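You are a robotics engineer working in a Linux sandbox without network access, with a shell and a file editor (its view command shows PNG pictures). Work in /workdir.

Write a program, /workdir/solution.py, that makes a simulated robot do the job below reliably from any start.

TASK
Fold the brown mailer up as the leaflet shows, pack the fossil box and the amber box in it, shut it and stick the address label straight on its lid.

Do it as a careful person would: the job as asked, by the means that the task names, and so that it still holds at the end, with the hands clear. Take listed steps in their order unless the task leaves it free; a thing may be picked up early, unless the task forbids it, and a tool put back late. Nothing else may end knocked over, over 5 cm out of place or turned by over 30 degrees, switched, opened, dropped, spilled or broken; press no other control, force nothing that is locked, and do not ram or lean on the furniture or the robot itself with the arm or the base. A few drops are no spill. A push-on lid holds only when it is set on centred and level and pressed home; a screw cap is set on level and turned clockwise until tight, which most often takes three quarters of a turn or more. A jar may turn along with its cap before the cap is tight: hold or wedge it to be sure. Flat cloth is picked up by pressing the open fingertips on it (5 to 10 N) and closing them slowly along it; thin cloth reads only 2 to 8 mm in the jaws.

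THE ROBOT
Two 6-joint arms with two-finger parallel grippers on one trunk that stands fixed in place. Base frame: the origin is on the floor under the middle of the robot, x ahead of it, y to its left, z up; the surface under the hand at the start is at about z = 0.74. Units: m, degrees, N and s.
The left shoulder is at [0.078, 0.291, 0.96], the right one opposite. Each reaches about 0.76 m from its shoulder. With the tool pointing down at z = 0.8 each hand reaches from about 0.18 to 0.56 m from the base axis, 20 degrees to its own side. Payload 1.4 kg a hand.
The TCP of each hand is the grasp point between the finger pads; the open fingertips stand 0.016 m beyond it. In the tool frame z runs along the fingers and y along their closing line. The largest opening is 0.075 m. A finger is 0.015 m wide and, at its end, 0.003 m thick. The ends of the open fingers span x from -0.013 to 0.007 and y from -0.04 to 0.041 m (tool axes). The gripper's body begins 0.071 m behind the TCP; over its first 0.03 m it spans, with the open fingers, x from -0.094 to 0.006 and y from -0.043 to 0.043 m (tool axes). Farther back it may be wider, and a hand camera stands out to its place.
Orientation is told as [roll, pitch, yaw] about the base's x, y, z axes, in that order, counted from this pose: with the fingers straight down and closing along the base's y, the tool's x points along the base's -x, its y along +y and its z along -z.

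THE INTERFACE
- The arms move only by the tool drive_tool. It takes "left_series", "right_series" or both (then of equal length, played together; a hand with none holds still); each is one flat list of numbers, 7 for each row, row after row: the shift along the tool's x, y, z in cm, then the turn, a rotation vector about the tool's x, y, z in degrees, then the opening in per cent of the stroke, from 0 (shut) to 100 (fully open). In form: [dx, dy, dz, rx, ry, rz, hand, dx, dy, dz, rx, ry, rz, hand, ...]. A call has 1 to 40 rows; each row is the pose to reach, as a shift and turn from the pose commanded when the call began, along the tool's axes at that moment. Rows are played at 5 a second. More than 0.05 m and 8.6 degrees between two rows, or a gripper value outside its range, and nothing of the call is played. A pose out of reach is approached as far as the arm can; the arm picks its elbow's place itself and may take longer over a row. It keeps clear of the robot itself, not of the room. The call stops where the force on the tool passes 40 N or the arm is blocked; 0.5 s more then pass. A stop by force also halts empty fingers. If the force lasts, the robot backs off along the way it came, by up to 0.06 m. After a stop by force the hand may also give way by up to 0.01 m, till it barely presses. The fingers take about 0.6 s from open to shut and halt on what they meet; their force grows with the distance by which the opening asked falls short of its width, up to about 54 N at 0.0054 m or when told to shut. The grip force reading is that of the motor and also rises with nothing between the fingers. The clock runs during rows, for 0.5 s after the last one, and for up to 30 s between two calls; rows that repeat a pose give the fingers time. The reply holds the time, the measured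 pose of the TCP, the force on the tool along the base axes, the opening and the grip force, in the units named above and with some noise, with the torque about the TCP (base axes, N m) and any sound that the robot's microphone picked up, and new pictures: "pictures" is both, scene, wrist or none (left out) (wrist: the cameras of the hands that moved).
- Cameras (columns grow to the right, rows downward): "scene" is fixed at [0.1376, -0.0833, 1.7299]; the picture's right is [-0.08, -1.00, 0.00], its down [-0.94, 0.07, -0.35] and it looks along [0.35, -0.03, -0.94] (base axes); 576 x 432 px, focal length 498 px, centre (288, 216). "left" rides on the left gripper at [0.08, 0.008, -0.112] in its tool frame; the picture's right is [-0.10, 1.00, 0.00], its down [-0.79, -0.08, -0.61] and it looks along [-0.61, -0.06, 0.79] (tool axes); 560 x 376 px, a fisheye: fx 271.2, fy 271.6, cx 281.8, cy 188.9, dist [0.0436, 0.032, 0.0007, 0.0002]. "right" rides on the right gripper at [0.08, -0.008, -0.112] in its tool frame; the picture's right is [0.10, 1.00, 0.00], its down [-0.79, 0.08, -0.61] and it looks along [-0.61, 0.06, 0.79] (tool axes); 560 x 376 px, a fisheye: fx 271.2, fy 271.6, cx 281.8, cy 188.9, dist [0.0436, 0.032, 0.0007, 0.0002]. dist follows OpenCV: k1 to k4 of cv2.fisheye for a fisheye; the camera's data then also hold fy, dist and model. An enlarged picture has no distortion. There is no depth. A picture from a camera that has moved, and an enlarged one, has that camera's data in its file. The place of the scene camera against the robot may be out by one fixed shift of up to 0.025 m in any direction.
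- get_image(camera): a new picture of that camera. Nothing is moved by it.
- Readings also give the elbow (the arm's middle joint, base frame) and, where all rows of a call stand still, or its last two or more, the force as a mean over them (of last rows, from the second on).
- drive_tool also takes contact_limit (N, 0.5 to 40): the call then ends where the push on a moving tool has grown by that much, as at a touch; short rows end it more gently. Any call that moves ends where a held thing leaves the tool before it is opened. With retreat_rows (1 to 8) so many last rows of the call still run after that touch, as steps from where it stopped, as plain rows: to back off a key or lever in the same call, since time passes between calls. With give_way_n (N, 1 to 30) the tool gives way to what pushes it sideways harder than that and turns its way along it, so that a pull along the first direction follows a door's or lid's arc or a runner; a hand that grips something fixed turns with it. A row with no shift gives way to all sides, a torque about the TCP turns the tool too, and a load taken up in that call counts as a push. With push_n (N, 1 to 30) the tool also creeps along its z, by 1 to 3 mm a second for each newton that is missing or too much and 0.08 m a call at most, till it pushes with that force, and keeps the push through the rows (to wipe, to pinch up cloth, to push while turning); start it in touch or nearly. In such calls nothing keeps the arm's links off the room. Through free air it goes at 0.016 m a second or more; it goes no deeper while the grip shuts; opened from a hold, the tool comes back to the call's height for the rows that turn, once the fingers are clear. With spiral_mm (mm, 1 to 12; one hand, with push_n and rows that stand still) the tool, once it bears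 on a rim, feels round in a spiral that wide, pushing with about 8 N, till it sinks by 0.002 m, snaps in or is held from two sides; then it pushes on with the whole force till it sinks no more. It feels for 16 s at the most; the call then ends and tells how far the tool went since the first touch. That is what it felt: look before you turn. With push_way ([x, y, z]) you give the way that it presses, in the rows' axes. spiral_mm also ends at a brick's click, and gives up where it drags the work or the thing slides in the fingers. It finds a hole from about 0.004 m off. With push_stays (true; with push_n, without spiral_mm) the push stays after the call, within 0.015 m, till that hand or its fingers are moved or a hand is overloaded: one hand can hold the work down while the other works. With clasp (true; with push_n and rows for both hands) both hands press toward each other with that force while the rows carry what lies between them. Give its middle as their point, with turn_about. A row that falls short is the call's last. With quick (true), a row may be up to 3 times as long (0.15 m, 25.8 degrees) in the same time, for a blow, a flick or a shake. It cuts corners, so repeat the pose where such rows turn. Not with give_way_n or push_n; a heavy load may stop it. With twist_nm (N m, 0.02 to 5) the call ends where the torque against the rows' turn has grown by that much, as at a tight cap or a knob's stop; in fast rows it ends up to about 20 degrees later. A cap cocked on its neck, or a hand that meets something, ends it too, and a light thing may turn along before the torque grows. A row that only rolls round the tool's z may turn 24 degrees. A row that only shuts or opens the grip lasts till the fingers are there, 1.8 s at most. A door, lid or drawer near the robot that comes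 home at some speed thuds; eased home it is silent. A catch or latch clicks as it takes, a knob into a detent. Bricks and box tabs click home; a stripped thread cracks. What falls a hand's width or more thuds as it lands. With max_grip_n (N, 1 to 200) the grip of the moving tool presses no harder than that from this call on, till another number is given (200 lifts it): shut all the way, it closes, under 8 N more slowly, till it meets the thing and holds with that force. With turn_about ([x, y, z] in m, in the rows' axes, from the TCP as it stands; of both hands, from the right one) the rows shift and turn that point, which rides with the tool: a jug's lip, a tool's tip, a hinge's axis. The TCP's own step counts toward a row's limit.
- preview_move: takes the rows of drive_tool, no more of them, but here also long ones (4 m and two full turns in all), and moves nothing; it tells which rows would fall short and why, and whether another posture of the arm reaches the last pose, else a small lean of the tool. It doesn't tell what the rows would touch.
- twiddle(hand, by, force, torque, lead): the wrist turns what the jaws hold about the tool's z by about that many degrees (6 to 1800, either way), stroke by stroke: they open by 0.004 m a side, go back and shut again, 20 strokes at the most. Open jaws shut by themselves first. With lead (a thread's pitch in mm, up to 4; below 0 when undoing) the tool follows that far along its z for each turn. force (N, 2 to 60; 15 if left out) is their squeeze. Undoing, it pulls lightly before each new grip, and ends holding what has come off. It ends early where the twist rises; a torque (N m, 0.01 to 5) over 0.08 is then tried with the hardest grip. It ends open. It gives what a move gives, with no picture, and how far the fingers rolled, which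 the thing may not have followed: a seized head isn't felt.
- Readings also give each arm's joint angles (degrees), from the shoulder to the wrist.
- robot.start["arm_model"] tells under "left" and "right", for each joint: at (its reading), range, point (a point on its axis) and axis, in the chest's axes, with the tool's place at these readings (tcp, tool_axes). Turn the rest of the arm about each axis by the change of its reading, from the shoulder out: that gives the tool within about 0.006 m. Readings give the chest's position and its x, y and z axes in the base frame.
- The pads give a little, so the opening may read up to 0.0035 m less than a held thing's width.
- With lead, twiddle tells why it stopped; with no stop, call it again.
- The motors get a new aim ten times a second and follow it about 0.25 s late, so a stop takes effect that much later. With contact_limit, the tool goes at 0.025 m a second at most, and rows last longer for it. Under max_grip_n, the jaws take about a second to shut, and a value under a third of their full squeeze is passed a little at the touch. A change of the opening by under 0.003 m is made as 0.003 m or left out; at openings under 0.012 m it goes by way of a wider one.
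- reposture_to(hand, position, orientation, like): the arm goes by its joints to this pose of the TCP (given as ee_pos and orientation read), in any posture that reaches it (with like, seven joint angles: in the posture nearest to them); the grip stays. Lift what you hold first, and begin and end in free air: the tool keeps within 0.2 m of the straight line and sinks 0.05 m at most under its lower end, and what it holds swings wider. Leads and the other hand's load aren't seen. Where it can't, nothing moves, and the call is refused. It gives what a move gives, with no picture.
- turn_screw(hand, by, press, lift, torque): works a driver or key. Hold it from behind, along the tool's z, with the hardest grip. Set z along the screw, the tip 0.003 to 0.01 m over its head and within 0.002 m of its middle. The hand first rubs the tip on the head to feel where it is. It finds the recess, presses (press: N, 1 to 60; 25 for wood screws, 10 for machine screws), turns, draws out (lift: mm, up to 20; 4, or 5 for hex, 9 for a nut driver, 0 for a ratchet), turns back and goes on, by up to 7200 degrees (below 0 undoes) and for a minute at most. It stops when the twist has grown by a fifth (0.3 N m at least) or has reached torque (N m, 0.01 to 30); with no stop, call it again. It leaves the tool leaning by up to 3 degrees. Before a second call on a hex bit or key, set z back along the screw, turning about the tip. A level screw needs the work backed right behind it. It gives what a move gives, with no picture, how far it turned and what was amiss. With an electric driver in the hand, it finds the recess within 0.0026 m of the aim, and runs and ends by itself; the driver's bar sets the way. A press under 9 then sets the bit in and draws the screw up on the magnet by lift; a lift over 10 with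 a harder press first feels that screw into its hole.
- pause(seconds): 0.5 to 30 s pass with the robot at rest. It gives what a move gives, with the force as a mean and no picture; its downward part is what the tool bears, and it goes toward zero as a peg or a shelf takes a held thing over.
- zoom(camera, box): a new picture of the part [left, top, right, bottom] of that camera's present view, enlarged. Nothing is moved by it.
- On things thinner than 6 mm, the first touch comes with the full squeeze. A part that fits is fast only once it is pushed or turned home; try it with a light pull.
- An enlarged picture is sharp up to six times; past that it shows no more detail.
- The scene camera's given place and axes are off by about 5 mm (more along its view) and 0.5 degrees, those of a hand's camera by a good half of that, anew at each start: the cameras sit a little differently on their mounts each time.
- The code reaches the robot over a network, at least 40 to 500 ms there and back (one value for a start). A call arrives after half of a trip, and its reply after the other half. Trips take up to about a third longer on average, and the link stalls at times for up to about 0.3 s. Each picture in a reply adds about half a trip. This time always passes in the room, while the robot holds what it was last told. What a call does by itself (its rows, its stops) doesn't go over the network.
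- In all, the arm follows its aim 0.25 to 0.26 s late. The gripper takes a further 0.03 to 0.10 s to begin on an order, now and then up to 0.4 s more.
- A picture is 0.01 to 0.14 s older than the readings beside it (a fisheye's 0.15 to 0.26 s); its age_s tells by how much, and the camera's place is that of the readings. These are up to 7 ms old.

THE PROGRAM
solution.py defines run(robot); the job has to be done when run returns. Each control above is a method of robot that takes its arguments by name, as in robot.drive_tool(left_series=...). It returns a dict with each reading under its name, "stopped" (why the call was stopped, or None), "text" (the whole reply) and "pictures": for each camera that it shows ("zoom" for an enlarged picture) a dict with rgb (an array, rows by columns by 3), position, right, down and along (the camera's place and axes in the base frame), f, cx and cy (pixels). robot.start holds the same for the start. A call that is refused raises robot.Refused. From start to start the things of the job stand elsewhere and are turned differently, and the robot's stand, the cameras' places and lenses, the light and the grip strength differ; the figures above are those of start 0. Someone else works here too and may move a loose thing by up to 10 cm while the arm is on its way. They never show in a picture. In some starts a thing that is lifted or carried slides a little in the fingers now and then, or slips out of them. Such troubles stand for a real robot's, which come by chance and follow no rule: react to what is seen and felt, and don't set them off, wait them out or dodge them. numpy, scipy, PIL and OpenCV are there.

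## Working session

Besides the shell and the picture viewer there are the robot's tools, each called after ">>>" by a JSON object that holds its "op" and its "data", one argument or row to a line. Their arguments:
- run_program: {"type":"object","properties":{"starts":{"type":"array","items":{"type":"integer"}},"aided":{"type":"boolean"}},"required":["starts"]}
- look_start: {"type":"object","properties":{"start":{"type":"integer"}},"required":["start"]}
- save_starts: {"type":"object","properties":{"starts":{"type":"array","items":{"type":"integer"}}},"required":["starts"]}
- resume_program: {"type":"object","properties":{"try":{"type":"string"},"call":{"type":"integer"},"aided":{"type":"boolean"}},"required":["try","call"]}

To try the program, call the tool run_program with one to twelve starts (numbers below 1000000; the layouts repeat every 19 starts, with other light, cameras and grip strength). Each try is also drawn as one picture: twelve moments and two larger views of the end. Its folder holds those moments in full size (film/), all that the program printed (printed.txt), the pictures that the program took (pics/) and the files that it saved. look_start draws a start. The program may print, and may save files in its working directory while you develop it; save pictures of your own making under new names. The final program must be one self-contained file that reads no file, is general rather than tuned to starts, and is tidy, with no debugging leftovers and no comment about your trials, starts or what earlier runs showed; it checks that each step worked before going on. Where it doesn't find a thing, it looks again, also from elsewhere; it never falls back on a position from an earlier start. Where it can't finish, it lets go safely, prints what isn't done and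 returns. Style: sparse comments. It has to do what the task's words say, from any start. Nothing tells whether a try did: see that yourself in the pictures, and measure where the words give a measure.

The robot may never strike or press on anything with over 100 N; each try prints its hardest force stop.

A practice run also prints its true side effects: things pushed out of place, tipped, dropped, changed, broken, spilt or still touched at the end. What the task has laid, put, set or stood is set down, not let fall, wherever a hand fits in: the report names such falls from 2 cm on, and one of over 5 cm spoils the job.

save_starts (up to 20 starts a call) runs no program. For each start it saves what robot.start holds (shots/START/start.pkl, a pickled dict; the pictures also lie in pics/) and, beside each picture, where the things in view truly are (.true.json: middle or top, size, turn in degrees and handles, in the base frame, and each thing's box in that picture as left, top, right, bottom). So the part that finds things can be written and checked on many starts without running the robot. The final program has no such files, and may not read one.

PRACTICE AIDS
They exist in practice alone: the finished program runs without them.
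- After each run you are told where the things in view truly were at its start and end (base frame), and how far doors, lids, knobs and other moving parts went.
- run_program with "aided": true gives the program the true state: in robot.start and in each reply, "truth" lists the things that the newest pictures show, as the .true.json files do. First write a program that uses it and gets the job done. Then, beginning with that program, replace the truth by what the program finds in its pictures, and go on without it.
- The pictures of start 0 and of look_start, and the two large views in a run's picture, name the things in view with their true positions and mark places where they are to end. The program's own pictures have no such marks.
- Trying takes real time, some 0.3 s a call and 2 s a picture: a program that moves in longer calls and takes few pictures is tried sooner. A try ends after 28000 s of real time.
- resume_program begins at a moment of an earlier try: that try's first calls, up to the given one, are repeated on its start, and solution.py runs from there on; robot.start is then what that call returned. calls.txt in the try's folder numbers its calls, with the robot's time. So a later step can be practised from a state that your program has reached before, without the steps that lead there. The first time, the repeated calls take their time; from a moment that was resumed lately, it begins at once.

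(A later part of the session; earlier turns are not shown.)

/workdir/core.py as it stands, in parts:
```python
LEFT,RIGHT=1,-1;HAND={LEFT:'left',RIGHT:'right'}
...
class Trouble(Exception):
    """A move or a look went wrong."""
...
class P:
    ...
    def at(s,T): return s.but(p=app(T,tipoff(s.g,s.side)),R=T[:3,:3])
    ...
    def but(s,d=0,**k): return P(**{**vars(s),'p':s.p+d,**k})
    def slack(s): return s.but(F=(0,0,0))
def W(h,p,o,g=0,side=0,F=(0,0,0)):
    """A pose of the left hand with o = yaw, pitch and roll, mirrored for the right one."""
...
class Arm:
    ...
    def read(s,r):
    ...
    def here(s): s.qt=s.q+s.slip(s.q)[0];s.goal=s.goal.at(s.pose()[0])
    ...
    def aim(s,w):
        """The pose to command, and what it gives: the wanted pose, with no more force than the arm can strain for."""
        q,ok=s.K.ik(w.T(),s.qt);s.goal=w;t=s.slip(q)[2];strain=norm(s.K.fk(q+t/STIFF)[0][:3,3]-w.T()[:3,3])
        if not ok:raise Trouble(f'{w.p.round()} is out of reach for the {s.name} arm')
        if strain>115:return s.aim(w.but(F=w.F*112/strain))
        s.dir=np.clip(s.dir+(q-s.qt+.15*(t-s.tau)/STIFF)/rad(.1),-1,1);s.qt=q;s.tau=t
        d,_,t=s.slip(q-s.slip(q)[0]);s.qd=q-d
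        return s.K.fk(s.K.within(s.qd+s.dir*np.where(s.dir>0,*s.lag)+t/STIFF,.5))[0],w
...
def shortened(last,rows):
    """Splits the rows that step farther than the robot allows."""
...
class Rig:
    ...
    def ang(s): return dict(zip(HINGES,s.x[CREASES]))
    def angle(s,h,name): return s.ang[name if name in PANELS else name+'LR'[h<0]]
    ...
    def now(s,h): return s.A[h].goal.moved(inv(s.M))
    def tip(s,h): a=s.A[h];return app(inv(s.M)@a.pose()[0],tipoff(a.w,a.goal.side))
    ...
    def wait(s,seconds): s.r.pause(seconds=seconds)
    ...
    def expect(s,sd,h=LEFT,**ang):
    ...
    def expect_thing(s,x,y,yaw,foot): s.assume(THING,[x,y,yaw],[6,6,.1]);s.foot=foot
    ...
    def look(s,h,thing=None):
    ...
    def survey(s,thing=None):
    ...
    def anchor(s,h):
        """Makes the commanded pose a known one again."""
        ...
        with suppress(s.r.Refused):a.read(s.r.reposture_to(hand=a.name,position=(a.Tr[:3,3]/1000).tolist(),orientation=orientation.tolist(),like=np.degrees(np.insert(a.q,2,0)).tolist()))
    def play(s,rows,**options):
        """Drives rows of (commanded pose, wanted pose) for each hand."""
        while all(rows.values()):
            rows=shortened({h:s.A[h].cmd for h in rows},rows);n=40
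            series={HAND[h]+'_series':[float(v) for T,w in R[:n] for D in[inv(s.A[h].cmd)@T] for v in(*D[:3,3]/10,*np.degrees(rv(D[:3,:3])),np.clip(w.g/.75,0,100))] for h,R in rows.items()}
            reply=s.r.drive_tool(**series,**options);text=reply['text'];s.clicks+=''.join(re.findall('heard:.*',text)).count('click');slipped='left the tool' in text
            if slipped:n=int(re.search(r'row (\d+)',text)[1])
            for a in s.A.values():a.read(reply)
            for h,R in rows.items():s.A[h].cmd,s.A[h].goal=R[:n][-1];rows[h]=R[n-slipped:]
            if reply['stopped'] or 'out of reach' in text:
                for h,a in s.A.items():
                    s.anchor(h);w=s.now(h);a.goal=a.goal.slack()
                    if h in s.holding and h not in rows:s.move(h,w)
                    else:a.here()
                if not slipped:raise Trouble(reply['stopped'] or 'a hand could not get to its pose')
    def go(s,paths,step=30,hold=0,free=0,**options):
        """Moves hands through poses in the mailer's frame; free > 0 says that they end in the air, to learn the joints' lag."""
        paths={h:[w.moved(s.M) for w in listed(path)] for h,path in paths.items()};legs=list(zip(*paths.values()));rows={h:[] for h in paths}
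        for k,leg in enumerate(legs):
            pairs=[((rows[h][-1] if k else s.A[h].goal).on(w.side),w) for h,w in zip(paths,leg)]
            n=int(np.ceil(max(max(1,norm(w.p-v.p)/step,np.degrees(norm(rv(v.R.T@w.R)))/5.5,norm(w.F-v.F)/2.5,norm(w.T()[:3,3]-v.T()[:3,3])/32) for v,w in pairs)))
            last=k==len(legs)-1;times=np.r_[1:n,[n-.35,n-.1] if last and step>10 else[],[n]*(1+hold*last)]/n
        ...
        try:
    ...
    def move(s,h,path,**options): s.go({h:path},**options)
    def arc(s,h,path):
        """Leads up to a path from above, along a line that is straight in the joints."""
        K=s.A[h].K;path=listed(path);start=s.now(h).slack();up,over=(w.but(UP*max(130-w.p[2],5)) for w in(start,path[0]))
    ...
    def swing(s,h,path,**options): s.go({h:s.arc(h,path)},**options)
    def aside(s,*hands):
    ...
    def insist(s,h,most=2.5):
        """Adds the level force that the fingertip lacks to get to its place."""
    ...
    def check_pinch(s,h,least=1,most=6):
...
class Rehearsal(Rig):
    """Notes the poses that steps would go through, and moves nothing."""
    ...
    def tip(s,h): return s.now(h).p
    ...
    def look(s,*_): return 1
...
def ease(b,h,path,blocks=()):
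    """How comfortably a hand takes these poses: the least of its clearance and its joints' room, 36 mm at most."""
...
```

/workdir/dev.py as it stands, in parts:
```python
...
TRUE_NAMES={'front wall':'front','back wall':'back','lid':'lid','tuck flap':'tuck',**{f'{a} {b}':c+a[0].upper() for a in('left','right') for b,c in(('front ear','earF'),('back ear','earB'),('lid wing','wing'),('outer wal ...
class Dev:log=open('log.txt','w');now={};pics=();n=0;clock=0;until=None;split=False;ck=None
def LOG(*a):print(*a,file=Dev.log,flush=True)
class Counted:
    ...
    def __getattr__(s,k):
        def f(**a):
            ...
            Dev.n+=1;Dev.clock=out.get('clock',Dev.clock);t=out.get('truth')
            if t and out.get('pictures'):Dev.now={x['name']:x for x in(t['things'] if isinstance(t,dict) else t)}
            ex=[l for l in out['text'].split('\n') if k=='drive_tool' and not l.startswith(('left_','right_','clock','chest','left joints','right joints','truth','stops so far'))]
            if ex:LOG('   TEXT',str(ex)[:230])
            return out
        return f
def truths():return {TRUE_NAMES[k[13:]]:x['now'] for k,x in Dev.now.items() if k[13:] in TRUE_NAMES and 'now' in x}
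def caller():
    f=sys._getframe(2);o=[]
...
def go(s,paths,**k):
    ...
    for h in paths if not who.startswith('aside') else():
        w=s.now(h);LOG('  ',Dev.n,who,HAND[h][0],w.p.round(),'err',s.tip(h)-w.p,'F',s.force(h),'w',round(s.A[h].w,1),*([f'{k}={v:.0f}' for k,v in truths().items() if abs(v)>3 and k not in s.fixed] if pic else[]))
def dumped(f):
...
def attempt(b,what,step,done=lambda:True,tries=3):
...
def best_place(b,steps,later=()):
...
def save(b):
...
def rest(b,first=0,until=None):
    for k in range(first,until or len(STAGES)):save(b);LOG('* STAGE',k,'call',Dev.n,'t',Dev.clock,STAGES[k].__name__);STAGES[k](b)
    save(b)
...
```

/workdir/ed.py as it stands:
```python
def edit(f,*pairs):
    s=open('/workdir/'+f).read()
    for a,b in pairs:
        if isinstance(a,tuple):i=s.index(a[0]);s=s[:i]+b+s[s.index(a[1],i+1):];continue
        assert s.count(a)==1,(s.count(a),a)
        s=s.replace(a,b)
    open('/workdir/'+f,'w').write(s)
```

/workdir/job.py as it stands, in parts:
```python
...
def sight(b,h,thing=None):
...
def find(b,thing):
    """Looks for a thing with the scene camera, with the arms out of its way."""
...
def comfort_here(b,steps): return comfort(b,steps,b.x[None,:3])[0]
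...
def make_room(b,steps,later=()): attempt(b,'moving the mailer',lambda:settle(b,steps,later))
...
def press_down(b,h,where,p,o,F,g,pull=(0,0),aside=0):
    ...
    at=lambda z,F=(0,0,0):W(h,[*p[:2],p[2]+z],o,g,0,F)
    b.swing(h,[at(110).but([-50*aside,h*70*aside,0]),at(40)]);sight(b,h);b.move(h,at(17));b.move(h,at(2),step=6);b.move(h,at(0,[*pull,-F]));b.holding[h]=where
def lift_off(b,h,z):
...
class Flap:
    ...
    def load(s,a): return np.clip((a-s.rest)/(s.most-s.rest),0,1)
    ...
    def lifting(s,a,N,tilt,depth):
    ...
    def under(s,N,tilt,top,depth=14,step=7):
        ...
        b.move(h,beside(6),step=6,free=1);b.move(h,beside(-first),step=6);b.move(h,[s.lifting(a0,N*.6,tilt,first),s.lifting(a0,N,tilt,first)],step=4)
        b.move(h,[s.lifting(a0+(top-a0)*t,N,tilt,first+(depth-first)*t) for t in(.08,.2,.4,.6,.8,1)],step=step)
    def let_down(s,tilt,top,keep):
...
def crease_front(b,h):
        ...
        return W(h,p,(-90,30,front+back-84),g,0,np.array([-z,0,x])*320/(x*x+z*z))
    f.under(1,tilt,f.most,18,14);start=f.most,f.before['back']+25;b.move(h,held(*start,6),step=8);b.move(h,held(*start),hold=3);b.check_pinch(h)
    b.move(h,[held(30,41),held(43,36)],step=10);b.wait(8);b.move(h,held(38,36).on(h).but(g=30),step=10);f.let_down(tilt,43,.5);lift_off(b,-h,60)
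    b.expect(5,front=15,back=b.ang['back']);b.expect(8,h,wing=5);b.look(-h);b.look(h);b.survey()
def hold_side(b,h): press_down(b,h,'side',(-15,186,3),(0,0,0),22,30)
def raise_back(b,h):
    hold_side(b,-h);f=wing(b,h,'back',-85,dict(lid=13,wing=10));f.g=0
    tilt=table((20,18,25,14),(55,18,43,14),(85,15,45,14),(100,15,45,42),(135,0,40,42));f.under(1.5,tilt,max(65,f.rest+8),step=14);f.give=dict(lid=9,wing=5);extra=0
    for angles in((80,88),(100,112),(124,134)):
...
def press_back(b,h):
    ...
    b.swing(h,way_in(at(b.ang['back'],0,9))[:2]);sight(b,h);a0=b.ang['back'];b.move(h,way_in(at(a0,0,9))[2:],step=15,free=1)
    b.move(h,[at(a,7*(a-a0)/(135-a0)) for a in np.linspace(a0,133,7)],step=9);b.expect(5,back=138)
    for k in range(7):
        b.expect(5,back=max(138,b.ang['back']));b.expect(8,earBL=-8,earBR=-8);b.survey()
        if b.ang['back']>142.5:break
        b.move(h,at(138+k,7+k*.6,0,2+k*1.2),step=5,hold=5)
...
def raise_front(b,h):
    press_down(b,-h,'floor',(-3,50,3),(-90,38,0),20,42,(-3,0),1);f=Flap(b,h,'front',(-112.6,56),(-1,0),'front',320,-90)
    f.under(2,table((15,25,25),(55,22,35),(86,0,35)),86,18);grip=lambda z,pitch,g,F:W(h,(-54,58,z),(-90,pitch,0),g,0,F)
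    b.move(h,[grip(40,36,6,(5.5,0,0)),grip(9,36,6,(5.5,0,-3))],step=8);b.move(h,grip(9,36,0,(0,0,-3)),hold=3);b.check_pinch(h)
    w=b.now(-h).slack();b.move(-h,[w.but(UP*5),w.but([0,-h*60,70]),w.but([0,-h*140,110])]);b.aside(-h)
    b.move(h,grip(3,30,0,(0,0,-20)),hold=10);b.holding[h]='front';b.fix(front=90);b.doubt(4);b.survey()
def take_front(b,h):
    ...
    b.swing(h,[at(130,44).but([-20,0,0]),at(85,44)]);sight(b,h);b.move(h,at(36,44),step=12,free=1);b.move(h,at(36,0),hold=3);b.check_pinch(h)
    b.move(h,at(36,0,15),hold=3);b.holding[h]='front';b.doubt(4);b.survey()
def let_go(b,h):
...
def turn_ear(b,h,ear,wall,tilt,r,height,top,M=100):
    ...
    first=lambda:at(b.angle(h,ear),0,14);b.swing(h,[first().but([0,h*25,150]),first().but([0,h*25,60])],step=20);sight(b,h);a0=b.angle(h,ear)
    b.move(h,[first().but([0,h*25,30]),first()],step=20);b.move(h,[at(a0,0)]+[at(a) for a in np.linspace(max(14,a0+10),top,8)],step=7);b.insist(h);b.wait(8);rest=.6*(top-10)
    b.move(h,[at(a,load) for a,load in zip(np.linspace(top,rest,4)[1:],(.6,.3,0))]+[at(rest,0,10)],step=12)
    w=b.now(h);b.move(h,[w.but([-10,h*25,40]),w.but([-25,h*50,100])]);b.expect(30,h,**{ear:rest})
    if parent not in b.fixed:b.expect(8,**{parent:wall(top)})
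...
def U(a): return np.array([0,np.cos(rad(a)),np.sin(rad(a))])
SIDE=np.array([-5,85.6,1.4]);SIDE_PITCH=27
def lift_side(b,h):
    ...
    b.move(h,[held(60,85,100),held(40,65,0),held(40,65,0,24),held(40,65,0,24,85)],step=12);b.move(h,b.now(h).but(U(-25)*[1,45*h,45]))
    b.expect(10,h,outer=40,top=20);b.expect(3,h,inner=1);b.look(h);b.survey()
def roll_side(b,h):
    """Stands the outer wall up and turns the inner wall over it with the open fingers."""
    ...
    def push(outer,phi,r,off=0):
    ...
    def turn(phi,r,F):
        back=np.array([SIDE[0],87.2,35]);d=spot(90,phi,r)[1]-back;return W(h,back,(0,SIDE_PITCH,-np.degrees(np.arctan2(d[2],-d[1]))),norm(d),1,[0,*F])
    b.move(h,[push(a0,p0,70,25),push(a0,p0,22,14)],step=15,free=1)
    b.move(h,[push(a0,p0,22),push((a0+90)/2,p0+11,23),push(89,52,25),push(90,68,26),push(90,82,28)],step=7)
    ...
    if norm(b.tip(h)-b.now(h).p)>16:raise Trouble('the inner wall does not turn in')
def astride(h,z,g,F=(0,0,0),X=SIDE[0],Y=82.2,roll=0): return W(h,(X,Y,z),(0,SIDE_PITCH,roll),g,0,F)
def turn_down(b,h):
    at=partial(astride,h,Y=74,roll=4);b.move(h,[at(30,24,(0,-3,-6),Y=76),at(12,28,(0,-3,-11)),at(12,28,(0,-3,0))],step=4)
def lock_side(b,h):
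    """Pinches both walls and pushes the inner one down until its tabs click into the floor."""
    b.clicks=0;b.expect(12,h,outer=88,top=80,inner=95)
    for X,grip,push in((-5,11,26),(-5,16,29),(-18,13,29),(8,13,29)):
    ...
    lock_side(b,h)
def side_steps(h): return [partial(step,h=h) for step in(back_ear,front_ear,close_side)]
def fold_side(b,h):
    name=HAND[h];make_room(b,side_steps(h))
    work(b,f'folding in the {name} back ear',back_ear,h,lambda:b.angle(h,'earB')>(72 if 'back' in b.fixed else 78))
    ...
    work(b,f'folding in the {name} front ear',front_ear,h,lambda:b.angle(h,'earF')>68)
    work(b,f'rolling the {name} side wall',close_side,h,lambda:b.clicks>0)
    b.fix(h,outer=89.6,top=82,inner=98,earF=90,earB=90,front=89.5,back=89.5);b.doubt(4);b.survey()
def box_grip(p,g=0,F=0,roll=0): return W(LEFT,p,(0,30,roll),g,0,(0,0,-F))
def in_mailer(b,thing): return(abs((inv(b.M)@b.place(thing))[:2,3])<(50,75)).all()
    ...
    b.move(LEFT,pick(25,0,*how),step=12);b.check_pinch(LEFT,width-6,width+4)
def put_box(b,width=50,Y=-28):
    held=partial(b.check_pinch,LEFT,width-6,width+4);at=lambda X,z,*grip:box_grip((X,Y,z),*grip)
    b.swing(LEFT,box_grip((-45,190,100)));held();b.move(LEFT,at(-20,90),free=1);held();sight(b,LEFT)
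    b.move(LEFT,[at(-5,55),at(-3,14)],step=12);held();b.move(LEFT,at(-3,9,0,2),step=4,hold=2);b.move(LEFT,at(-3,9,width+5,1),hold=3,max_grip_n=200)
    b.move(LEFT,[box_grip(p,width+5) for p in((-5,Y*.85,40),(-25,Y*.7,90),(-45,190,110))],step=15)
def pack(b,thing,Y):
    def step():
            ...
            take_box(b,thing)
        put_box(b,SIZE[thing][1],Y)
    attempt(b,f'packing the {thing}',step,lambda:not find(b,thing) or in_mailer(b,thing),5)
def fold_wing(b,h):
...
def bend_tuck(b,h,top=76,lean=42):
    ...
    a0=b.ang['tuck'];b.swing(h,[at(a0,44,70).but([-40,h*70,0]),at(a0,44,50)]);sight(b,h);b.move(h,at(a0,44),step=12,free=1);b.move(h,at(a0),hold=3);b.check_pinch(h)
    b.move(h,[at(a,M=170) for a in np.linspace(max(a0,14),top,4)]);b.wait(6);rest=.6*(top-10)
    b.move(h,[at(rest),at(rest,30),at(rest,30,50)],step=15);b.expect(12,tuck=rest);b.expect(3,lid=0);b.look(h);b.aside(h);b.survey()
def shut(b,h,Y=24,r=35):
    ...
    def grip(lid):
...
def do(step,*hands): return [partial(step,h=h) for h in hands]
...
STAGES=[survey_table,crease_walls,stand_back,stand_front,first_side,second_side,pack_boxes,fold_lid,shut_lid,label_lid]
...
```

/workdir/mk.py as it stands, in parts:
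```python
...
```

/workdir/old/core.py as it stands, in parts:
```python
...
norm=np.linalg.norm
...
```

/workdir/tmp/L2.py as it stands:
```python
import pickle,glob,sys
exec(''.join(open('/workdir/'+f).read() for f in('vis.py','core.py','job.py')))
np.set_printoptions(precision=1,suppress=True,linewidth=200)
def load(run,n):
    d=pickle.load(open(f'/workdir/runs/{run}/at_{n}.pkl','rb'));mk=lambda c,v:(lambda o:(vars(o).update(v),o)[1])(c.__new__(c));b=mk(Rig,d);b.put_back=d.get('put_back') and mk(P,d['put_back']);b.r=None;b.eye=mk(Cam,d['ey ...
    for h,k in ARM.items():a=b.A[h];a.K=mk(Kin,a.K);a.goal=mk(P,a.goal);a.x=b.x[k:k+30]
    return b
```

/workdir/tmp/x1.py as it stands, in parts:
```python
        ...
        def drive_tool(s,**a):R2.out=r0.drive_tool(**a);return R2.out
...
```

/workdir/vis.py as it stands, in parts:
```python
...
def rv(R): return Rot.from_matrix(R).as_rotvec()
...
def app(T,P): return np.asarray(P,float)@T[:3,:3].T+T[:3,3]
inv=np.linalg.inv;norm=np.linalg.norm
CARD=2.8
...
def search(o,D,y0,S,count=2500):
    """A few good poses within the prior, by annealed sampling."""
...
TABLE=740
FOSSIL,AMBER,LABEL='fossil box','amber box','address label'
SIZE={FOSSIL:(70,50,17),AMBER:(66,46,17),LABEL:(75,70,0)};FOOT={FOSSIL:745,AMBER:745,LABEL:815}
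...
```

```bash
cd /workdir; mkdir -p old/v089; cp vis.py core.py job.py dev.py old/v089/; python3 - <<'E'
from ed import edit
edit('core.py',
("if strain>115:return s.aim(w.but(F=w.F*112/strain))","if strain>111:return s.aim(w.but(F=w.F*108/strain))"),
(("    def play(s,rows,**options):","    def go(s,paths,step=30"),'''    def play(s,rows,**options):
        """Drives rows of (commanded pose, wanted pose) for each hand, and goes on after harmless stops."""
        stops=0
        while all(rows.values()):
            rows=shortened({h:s.A[h].cmd for h in rows},rows)
            series={HAND[h]+'_series':[float(v) for T,w in R[:40] for D in[inv(s.A[h].cmd)@T] for v in(*D[:3,3]/10,*np.degrees(rv(D[:3,:3])),np.clip(w.g/.75,0,100))] for h,R in rows.items()}
            reply=s.r.drive_tool(**series,**options);text=reply['text'];s.clicks+=''.join(re.findall('heard:.*',text)).count('click')
            stop=re.search(r'stopped in row (\\d+) \\((\\w+) hand',text);by_holder=bool(stop) and stop[2]+'_series' not in series
            harmless=bool(stop) and stops<4 and(by_holder or 'left the tool' in text);n=int(stop[1]) if harmless else 40
            for a in s.A.values():a.read(reply)
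            for h,R in rows.items():s.A[h].cmd,s.A[h].goal=R[:n][-1];rows[h]=R[n-harmless:]
            if reply['stopped'] or 'out of reach' in text:
                held={h:s.now(h) for h in s.holding if h not in rows};stops+=1
                for h,a in s.A.items():s.anchor(h);a.goal=a.goal.slack();a.here()
                for h,w in held.items():s.bear(h,w.but(F=w.F*(1-.12*by_holder)),s.holding[h])
                if not harmless:raise Trouble(reply['stopped'] or 'a hand could not get to its pose')
'''),
("    def arc(s,h,path):\n        \"\"\"Leads",'''    def bear(s,h,w,where,**options):
        """Lets a hand hold the mailer down, with less force if the robot stops at that much."""
        try:s.move(h,w,**options)
        except Trouble:s.move(h,w.but(F=w.F*.8),**options)
        s.holding[h]=where
    def arc(s,h,path):\n        \"\"\"Leads'''))
edit('job.py',
("b.move(h,at(0,[*pull,-F]));b.holding[h]=where","b.bear(h,at(0,[*pull,-F]),where)"),
("        b.move(h,[s.lifting(a0+(top-a0)*t,N","        b.expect(max(4,(top-a0)/4),h,**{s.hinge:max(a0,.5*(top-10))})\n        b.move(h,[s.lifting(a0+(top-a0)*t,N"),
("b.move(h,[held(30,41),held(43,36)],step=10)","b.expect(6,front=10);b.move(h,[held(30,41),held(43,36)],step=10)"),
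("f.give=dict(lid=9,wing=5);extra=0","f.give=dict(lid=9,wing=5);extra=0;b.expect(20,back=55)"),
("""step=9);b.expect(5,back=138)
    for k in range(7):
        b.expect(5,back=max(138,b.ang['back']));b.expect(8,earBL=-8,earBR=-8);b.survey()
        if b.ang['back']>142.5:break""","""step=9);reached=138
    for k in range(7):
        b.expect(5,back=max(138,reached));b.expect(8,earBL=-8,earBR=-8);b.survey();reached=b.ang['back'];b.expect(10,back=80)
        if reached>142.5:break"""),
("(-90,38,0),20,42,(-3,0),1)","(-90,38,0),15,42,(-2.5,0),1)"),
("(-90,pitch,0),g,0,F)\n    b.move(h,[grip(40,36,6,(5.5,0,0)),grip(9,36,6,(5.5,0,-3))],step=8);b.move(h,grip(9,36,0,(0,0,-3)),hold=3);b.check_pinch(h)",
 "(-90,pitch,0),g,-1,F)\n    b.move(h,[grip(40,36,20,(5,0,0)),grip(10,36,20,(4.5,0,-3)),grip(10,36,8,(3,0,-3))],step=8);b.move(h,grip(10,36,0,(0,0,-3)),hold=3);b.check_pinch(h)"),
("b.move(h,grip(3,30,0,(0,0,-20)),hold=10);b.holding[h]='front';","b.bear(h,grip(7,30,0,(0,0,-17)),'front',hold=10);"),
("b.move(h,at(36,0,15),hold=3);b.holding[h]='front';","b.bear(h,at(36,0,15),'front',hold=3);"),
("    b.move(h,[first().but([0,h*25,30]),first()],step=20);b.move(h,[at(a0,0)]+[at(a) for a in np.linspace(max(14,a0+10),top,8)],step=7);b.insist(h);b.wait(8);rest=.6*(top-10)",
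 "    b.move(h,[first().but([0,h*25,30]),first()],step=20);rest=.6*(top-10);b.expect(30,h,**{ear:rest})\n    b.move(h,[at(a0,0)]+[at(a) for a in np.linspace(max(14,a0+10),top,8)],step=7);b.insist(h);b.wait(8)"),
("w.but([-25,h*50,100])]);b.expect(30,h,**{ear:rest})","w.but([-25,h*50,100])])"),
("b.check_pinch(h)\n    b.move(h,[held(16,82,190)","b.check_pinch(h);b.expect(10,h,outer=40,top=20);b.expect(3,h,inner=1)\n    b.move(h,[held(16,82,190)"),
("    b.expect(10,h,outer=40,top=20);b.expect(3,h,inner=1);b.look(h);b.survey()","    b.look(h);b.survey()"),
(("    b.move(h,[push(a0,p0,70,25)","def astride("),'''    def prop(outer,r,roll,off=0): return W(h,SIDE+r*U(outer)+(1.4+off)*U(outer-90),(0,SIDE_PITCH,roll),75,1,U(outer+90)*(outer-32)*3/r)
    if p0<55:
        b.move(h,[push(a0,p0,70,25),push(a0,p0,22,14)],step=15,free=1)
        b.move(h,[push(a0,p0,22),push((a0+90)/2,p0+11,23),push(89,52,25),push(90,68,26),push(90,82,28)],step=7)
    else:
        b.swing(h,prop(32,125,-60,8));sight(b,h);b.move(h,[prop(32,50,-60,8),prop(47,51,-59),prop(62,52,-58),prop(76,50,-55),prop(90,48,-52)],step=7)
    b.expect(6,h,outer=40,top=55,inner=45);b.move(h,[turn(95,28,(-3,-2.7)),turn(115,29,(-4,-3)),turn(135,30,(-4.5,-3)),turn(155,32,(-4.5,-3))],step=7)
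    if norm(b.tip(h)-b.now(h).p)>16:raise Trouble('the inner wall does not turn in')
'''),
("at(12,28,(0,-3,0))],step=4)","at(17,28,(0,-3,0))],step=4)"),
(("    b.clicks=0;b.expect(12,h,outer=88","def side_steps"),'''    at=partial(astride,h);push=27
    for z in(18,24):
        b.move(h,at(z,0,roll=4),hold=6,max_grip_n=200);b.check_pinch(h,7,20)
        if b.tip(h)[2]>36:raise Trouble('the fingers do not get astride the side wall')
        b.move(h,at(z,0),max_grip_n=15,hold=3)
        for grip in(15,13,11,9):
            try:b.move(h,at(12,0,(9,0,-push)),hold=7,max_grip_n=grip)
            except Trouble:push-=3
            if b.clicks>1:break
        b.move(h,at(7,0,(4,0,-20)),max_grip_n=200,hold=3);b.move(h,[at(9,0),at(12,26)],hold=2)
        if b.clicks:break
        b.move(h,at(24,26),step=4)
    b.move(h,at(84,26,X=-30),step=12);b.aside(h)
def close_side(b,h):
    if b.clicks:return
    if b.angle(h,'outer')<30 and b.angle(h,'top')+b.angle(h,'inner')<55:lift_side(b,h)
    roll_side(b,h);turn_down(b,h);lock_side(b,h)
'''),
("name=HAND[h];make_room(b,side_steps(h))","name=HAND[h];b.clicks=0;make_room(b,side_steps(h))"),
("close_side,h,lambda:b.clicks>0)","close_side,h,lambda:b.clicks>0,4)"),
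("b.check_pinch(h)\n    b.move(h,[at(a,M=170)","b.check_pinch(h);rest=.6*(top-10);b.expect(12,tuck=rest)\n    b.move(h,[at(a,M=170)"),
("b.wait(6);rest=.6*(top-10)\n    b.move(h,[at(rest),at(rest,30),at(rest,30,50)],step=15);b.expect(12,tuck=rest);","b.wait(6)\n    b.move(h,[at(rest),at(rest,30),at(rest,30,50)],step=15);"),
)
edit('dev.py',
("            if t and out.get('pictures'):Dev.now={x['name']:x for x in(t['things'] if isinstance(t,dict) else t)}",
"""            if t and out.get('pictures'):
                Dev.now={x['name']:x for x in(t['things'] if isinstance(t,dict) else t)}
                for name,x in Dev.now.items():
                    if 'centre' in x and 'mailer' not in name:
                        c=np.array(x['centre'])*1000;old=Dev.seen.setdefault(name,c)
                        if norm(c-old)>3 and name not in(FOSSIL,AMBER,LABEL):LOG('*',Dev.n,'MOVED',name,(c-old).round());Dev.seen[name]=c
            if 'left_force' in out:Dev.R=[round(norm(out[k+'_force'])) for k in('left','right')]"""),
("now={};pics=()","now={};seen={};R=[0,0];pics=()"),
("'w',round(s.A[h].w,1),","'w',round(s.A[h].w,1),*(['R',*Dev.R] if max(Dev.R)>26 else[]),"))
E
grep -n "def carry" -A2 job.py | cut -c1-260; python3 -c "
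import json;d=json.load(open('shots/0/pics/'+sorted(__import__('os').listdir('shots/0/pics'))[-1])) if 0 else 0
import glob;f=glob.glob('shots/0/**/*scene*.true.json',recursive=True)[0];t=json.load(open(f));t=t['things'] if isinstance(t,dict) else t
print([(x['name'],list(x)) for x in t if 'mailer' not in x['name']])"
```

```text
72:def carry(b,h,goal):
73-    """Drags the mailer by its pinched front wall."""
74-    w=b.now(h);light=w.but(F=-UP*2);b.move(h,light);b.x[:3]=goal;b.move(h,light,step=12);b.move(h,w,hold=3);b.doubt(7);b.survey();b.look(h);b.move(h,w.but(p=[*b.tip(h)[:2],w.p[2]]))
[('fossil box', ['name', 'centre', 'size', 'yaw', 'tilt', 'foot_top_z', 'box']), ('amber box', ['name', 'centre', 'size', 'yaw', 'tilt', 'foot_top_z']), ('address label', ['name', 'centre', 'size', 'yaw', 'tilt', 'foot_top_z', 'box'])]
```

```bash
cd /workdir; python3 - <<'E'
from ed import edit
edit('job.py',
("def put_box(b,width=50,Y=-28):\n    held=","def put_box(b,thing=FOSSIL,Y=-28):\n    \"\"\"Sets the held box down in the mailer; tells whether it is then seen there.\"\"\"\n    width=SIZE[thing][1];held="),
("for p in((-5,Y*.85,40),(-25,Y*.7,90),(-45,190,110))],step=15)","for p in((-5,Y*.85,40),(-25,Y*.7,90))],step=15)\n    b.expect_thing(*app(b.M,(3,Y,0))[:2],b.x[2],TABLE+CARD);seen=b.look(LEFT,thing);b.move(LEFT,box_grip((-45,190,110),width+5),step=15);b.aside();return seen"),
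("        put_box(b,SIZE[thing][1],Y)\n    attempt(b,f'packing the {thing}',step,lambda:not find(b,thing) or in_mailer(b,thing),5)",
 "        if(put_box(b,thing,Y) or find(b,thing)) and not in_mailer(b,thing):raise Trouble(f'the {thing} is not in the mailer')\n    attempt(b,f'packing the {thing}',step,tries=5)"))
edit('dev.py',
("if 'centre' in x and 'mailer' not in name:","if 'centre' in x and 'mailer' not in name and Dev.stage<(9 if name==LABEL else 6):"),
(" and name not in(FOSSIL,AMBER,LABEL):LOG",":LOG"),
("now={};seen={};","now={};stage=0;seen={};"),
("len(STAGES)):save(b);","len(STAGES)):Dev.stage=k;save(b);"))
E
cat > tmp/inj.py <<'E'
_lock=lock_side;Dev.locks=0;Dev.inject=0
def lock_side(b,h):
    if not isinstance(b,Rehearsal):
        Dev.locks+=1
        if Dev.locks==Dev.inject:
            LOG('* INJECT',Dev.n);b.move(h,astride(h,20,12,roll=4),hold=6);b.move(h,[astride(h,20,26)],hold=2);b.move(h,astride(h,84,26,X=-30),step=12);b.aside(h);b.look(h);b.survey();return
    _lock(b,h)
_st=STAGES[0]
def survey_table(b):
    _st(b);c=np.array(Dev.now['brown mailer']['centre'][:2]) if 'brown mailer' in Dev.now else b.x[:2]/1000
    Dev.inject=1 if norm(c-[.35,-.08])<.012 else 2 if norm(c-[.359,-.015])<.012 else 0
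STAGES[0]=survey_table
E
cat > tmp/t.py <<'E'
exec(open('/workdir/tmp/L2.py').read())
for run,n,h in(('089_start22',177,1),('089_start23',0,-1),('089_start20',0,-1)):
    if not n:
        import re;log=open(f'runs/{run}/log.txt').read();n=int(re.search(r'\* (\d+) folding in the \w+ front ear',log)[1])
    b=load(run,n);b.clicks=0;print(run,n,comfort_here(b,do(close_side,h)),end=' ');b.expect(6,h,outer=40,top=55,inner=45);print(comfort_here(b,do(close_side,h)),best_place(b,do(close_side,h)))
    t=Rehearsal(b);close_side(t,h);print([round(ease(b,h,[w])) for w in t.poses[h]])
print(comfort_here(b,[partial(put_box,Y=Y) for Y in(-28,31)]),comfort_here(b,do(raise_front,1)))
E
python3 tmp/t.py
```

```text
089_start22 177 26.44696044921875 26.44696044921875 (np.float64(25.74754217703834), array([378. ,   0. ,  -0.4]))
[36, 36, 36, 36, 36, 36, 36, 36, 36, 36, 36, 36, 36, 36, 36, 36, 36, 36, 36, 36, 36, 36, 36, 36, 36, 36, 36, 36, 36, 36, 36, 36, 36, 36]
089_start23 282 36.0 36.0 (np.float64(26.62154877860655), array([438.,  60.,   0.]))
[36, 36, 36, 36, 36, 36, 36, 36, 36, 36, 36, 36, 36, 36, 36, 36, 36, 36, 36, 36, 36, 36, 36, 36, 36, 36, 36, 36, 36, 36, 36, 36, 36, 36]
089_start20 213 27.48248291015625 27.48248291015625 (np.float64(25.3381575547904), array([378. ,  40. ,   0.2]))
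[36, 36, 36, 36, 36, 36, 36, 36, 36, 36, 36, 36, 36, 36, 36, 36, 36, 36, 36, 36, 36, 36, 36, 36, 36, 36, 36, 36, 36, 36, 36, 36, 36, 36]
-17.843215942382812 27.48248291015625
```

```bash
cd /workdir; python3 mk.py -x tmp/inj.py 'rest(b)'
```

```text
(no output)
```

>>> {"op": "run_program", "data": {
  "starts": [22,23,26,31,32,33,34,35,37,38,46,49],
  "aided": true
}}

```text
start 22: the program ran to its end; ended at 1227 s after 447 calls; force stops 0; side effects: swap fossil broken; picture: runs/090_start22/film.png
truly, at the start (base frame, m): brown mailer middle [0.395, -0.011, 0.741], turned -62.0 degrees; fossil box middle [0.474, 0.287, 0.753], turned 103.0 degrees; brown mailer inside top [0.399, -0.009, 0.743], turned -62.0 degrees; amber box middle [0.568, 0.308, 0.753], turned 103.0 degrees; address label middle [0.524, -0.32, 0.815], turned -125.0 degrees; brown mailer front wall middle [0.322, -0.05, 0.741], turned to 0.0 degrees (shut 90.0, open 0.0); brown mailer right front ear middle [0.372, -0.143, 0.741], turned to -0.0 degrees (shut 90.0, open 0.0); brown mailer left front ear middle [0.273, 0.044, 0.741], turned to -0.0 degrees (shut 90.0, open 0.0); brown mailer right outer wall middle [0.449, -0.113, 0.741], turned to -0.0 degrees (shut 90.0, open 0.0); brown mailer right wall top middle [0.464, -0.142, 0.741], turned to 0.0 degrees (shut 90.0, open 0.0); brown mailer left outer wall middle [0.341, 0.091, 0.741], turned to -0.0 degrees (shut 90.0, open 0.0); brown mailer right inner wall middle [0.48, -0.171, 0.741], turned to 0.0 degrees (shut 90.0, open 0.0); brown mailer left wall top middle [0.326, 0.12, 0.741], turned to 0.0 degrees (shut 90.0, open 0.0); brown mailer back wall middle [0.469, 0.028, 0.741], turned to -0.0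 degrees (shut 90.0, open 0.0); brown mailer left inner wall middle [0.311, 0.149, 0.741], turned to 0.0 degrees (shut 90.0, open 0.0); brown mailer right back ear middle [0.517, -0.067, 0.741], turned to 0.0 degrees (shut 90.0, open 0.0)
truly, at the end (base frame, m): brown mailer middle [0.39, -0.006, 0.741], turned -59.0 degrees; address label middle [0.524, -0.32, 0.815], turned -125.0 degrees
truly, parts that move: brown mailer front wall turns from 90 (shut) to 0 (open) degrees: 0 at the start, 0 to 98.8 on the way, 89.3 at the end; brown mailer right front ear turns from 90 (shut) to 0 (open) degrees: -0 at the start, -0 to 142.4 on the way, 89.5 at the end; brown mailer left front ear turns from 90 (shut) to 0 (open) degrees: -0 at the start, -1.4 to 150.3 on the way, 89.5 at the end; brown mailer right outer wall turns from 90 (shut) to 0 (open) degrees: -0 at the start, -0.2 to 90.4 on the way, 89.6 at the end; brown mailer right wall top turns from 90 (shut) to 0 (open) degrees: 0 at the start, -0.1 to 99 on the way, 82.2 at the end; brown mailer left outer wall turns from 90 (shut) to 0 (open) degrees: -0 at the start, -0 to 90.4 on the way, 89.6 at the end; brown mailer right inner wall turns from 90 (shut) to 0 (open) degrees: 0 at the start, -4.5 to 109 on the way, 97.1 at the end; brown mailer left wall top turns from 90 (shut) to 0 (open) degrees: 0 at the start, -0.1 to 99 on the way, 81 at the end
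sticking the label on: the label is not to be seen
sticking the label on: the mailer is not where it was

start 23: the program ran to its end; ended at 1529 s after 585 calls; force stops 0; side effects: swap amber broken; picture: runs/090_start23/film.png
truly, at the start (base frame, m): brown mailer middle [0.25, 0.08, 0.741], turned -114.0 degrees; fossil box middle [0.328, 0.365, 0.753], turned 96.0 degrees; brown mailer inside top [0.254, 0.078, 0.743], turned -114.0 degrees; amber box middle [0.423, 0.376, 0.753], turned 96.0 degrees; address label middle [0.345, -0.302, 0.815], turned -98.0 degrees; brown mailer left inner wall middle [0.324, 0.244, 0.741], turned to 0.0 degrees (shut 90.0, open 0.0); brown mailer right back ear middle [0.281, -0.051, 0.741], turned to 0.0 degrees (shut 90.0, open 0.0); brown mailer left wall top middle [0.311, 0.215, 0.741], turned to 0.0 degrees (shut 90.0, open 0.0); brown mailer back wall middle [0.326, 0.045, 0.741], turned to -0.0 degrees (shut 90.0, open 0.0); brown mailer right outer wall middle [0.203, -0.026, 0.741], turned to -0.0 degrees (shut 90.0, open 0.0); brown mailer left outer wall middle [0.298, 0.185, 0.741], turned to -0.0 degrees (shut 90.0, open 0.0); brown mailer right wall top middle [0.189, -0.056, 0.741], turned to 0.0 degrees (shut 90.0, open 0.0); brown mailer right lid wing middle [0.362, -0.076, 0.741], turned to 0.0 degrees (shut 90.0, open 0.0); swap tray middle [0.375, 0.37, 0.746], turned 96.0 degrees; brown mailer left front ear middle [0.219, 0.21, 0.741], turned to -0.0 degrees (shut 90.0, open 0.0); brown mailer lid middle [0.401, 0.012, 0.741], turned to -0.0 degrees (shut 90.0, open 0.0)
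truly, at the end (base frame, m): brown mailer middle [0.408, 0.02, 0.741], turned -60.0 degrees; address label middle [0.425, 0.009, 0.8], turned -60.0 degrees; swap tray middle [0.375, 0.37, 0.746], turned 96.0 degrees; label feeder middle [0.39, -0.308, 0.777], turned -98.0 degrees; yellow t-shirt middle [0.556, -0.475, 0.785], its own corners (two of the hem, then the upper outer ends) [[0.554, -0.538, 0.747], [0.551, -0.486, 0.746], [0.652, -0.419, 0.746], [0.473, -0.524, 0.746]], the middle of its top edge [0.58, -0.422, 0.761], 16% lying open; washing trug middle [0.56, -0.477, 0.775], turned -90.0 degrees
truly, parts that move: brown mailer left inner wall turns from 90 (shut) to 0 (open) degrees: 0 at the start, -2.9 to 113.1 on the way, 97.9 at the end; brown mailer right back ear turns from 90 (shut) to 0 (open) degrees: 0 at the start, -21.2 to 150.4 on the way, 89.5 at the end; brown mailer left wall top turns from 90 (shut) to 0 (open) degrees: 0 at the start, -0.2 to 99.3 on the way, 81.3 at the end; brown mailer back wall turns from 90 (shut) to 0 (open) degrees: -0 at the start, -0 to 145.4 on the way, 91.1 at the end; brown mailer right outer wall turns from 90 (shut) to 0 (open) degrees: -0 at the start, -0 to 90.4 on the way, 89.6 at the end; brown mailer left outer wall turns from 90 (shut) to 0 (open) degrees: -0 at the start, -0 to 90.4 on the way, 89.6 at the end; brown mailer right wall top turns from 90 (shut) to 0 (open) degrees: 0 at the start, -2.9 to 98.7 on the way, 82.4 at the end; brown mailer right lid wing turns from 90 (shut) to 0 (open) degrees: 0 at the start, 0 to 157.1 on the way, 93.4 at the end

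start 26: the program ran to its end; ended at 1431 s after 522 calls; force stops 0; side effects: swap amber broken; swap box lid is still touched; swap box flap is still touched; picture: runs/090_start26/film.png
truly, at the start (base frame, m): brown mailer middle [0.242, -0.012, 0.741], turned -76.0 degrees; fossil box middle [0.417, 0.287, 0.753], turned 159.0 degrees; brown mailer inside top [0.246, -0.011, 0.743], turned -76.0 degrees; amber box middle [0.451, 0.376, 0.753], turned 159.0 degrees; address label middle [0.383, -0.359, 0.815], turned -83.0 degrees; brown mailer right outer wall middle [0.271, -0.124, 0.741], turned to -0.0 degrees (shut 90.0, open 0.0); brown mailer right back ear middle [0.348, -0.094, 0.741], turned to 0.0 degrees (shut 90.0, open 0.0); brown mailer right wall top middle [0.279, -0.155, 0.741], turned to 0.0 degrees (shut 90.0, open 0.0); brown mailer back wall middle [0.323, 0.009, 0.741], turned to -0.0 degrees (shut 90.0, open 0.0); brown mailer right front ear middle [0.189, -0.135, 0.741], turned to -0.0 degrees (shut 90.0, open 0.0); brown mailer front wall middle [0.161, -0.033, 0.741], turned to 0.0 degrees (shut 90.0, open 0.0); brown mailer right inner wall middle [0.287, -0.187, 0.741], turned to 0.0 degrees (shut 90.0, open 0.0); brown mailer left back ear middle [0.295, 0.112, 0.741], turned to 0.0 degrees (shut 90.0, open 0.0); brown mailer left inner wall middle [0.197, 0.163, 0.741], turned to 0.0 degrees (shut 90.0, open 0.0); brown mailer left wall top middle [0.205, 0.132, 0.741], turned to 0.0 degrees (shut 90.0, open 0.0); brown mailer right lid wing middle [0.427, -0.063, 0.741], turned to 0.0 degrees (shut 90.0, open 0.0)
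truly, at the end (base frame, m): brown mailer middle [0.23, 0.524, 0.82], turned 29.0 degrees; fossil box middle [0.251, 0.546, 0.823], turned -60.0 degrees; amber box middle [0.2, 0.515, 0.834], turned -57.0 degrees; address label middle [0.383, -0.359, 0.815], turned -83.0 degrees; brown mailer left lid wing middle [0.157, 0.538, 0.934], turned to 87.5 degrees (shut 90.0, open 0.0); brown mailer tuck flap middle [0.23, 0.58, 0.975], turned to 82.0 degrees (shut 90.0, open 0.0); brown mailer lid middle [0.211, 0.593, 0.918], turned to 5.0 degrees (shut 90.0, open 0.0); brown mailer left wall top middle [0.162, 0.499, 0.891], turned to 82.0 degrees (shut 90.0, open 0.0); brown mailer left inner wall middle [0.164, 0.493, 0.863], turned to 97.3 degrees (shut 90.0, open 0.0); brown mailer left back ear middle [0.145, 0.516, 0.855], turned to 89.5 degrees (shut 90.0, open 0.0); brown mailer left outer wall middle [0.158, 0.49, 0.863], turned to 89.6 degrees (shut 90.0, open 0.0); brown mailer back wall middle [0.204, 0.577, 0.838], turned to 89.9 degrees (shut 90.0, open 0.0); brown mailer front wall middle [0.259, 0.485, 0.858], turned to 90.0 degrees (shut 90.0, open 0.0); label feeder middle [0.428, -0.354, 0.777], turned -83.0 degrees; swap tray middle [0.445, 0.363, 0.746], turned 166.0 degrees; yellow t-shirt middle [0.556, -0.525, 0.785], its own corners (two of the hem, then the upper outer ends) [[0.554, -0.588, 0.747], [0.551, -0.536, 0.746], [0.652, -0.469, 0.746], [0.473, -0.574, 0.746]], the middle of its top edge [0.58, -0.472, 0.761], 16% lying open
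truly, parts that move: brown mailer right outer wall turns from 90 (shut) to 0 (open) degrees: -0 at the start, -0 to 90.4 on the way, 89.6 at the end; brown mailer right back ear turns from 90 (shut) to 0 (open) degrees: 0 at the start, -20.6 to 149.1 on the way, 89.5 at the end; brown mailer right wall top turns from 90 (shut) to 0 (open) degrees: 0 at the start, 0 to 97.8 on the way, 93.8 at the end; brown mailer back wall turns from 90 (shut) to 0 (open) degrees: -0 at the start, -0 to 145.1 on the way, 89.9 at the end; brown mailer right front ear turns from 90 (shut) to 0 (open) degrees: -0 at the start, -1.4 to 146.7 on the way, 89.5 at the end; brown mailer front wall turns from 90 (shut) to 0 (open) degrees: 0 at the start, 0 to 93.5 on the way, 90 at the end; brown mailer right inner wall turns from 90 (shut) to 0 (open) degrees: 0 at the start, -3.5 to 113.7 on the way, 97.9 at the end; brown mailer left back ear turns from 90 (shut) to 0 (open) degrees: 0 at the start, -20.6 to 148.4 on the way, 89.5 at the end
sticking the label on: the label is not to be seen
sticking the label on: the label is not to be seen

start 31: the program ran to its end; ended at 987 s after 359 calls; force stops 0; side effects: swap box front is still touched; picture: runs/090_start31/film.png
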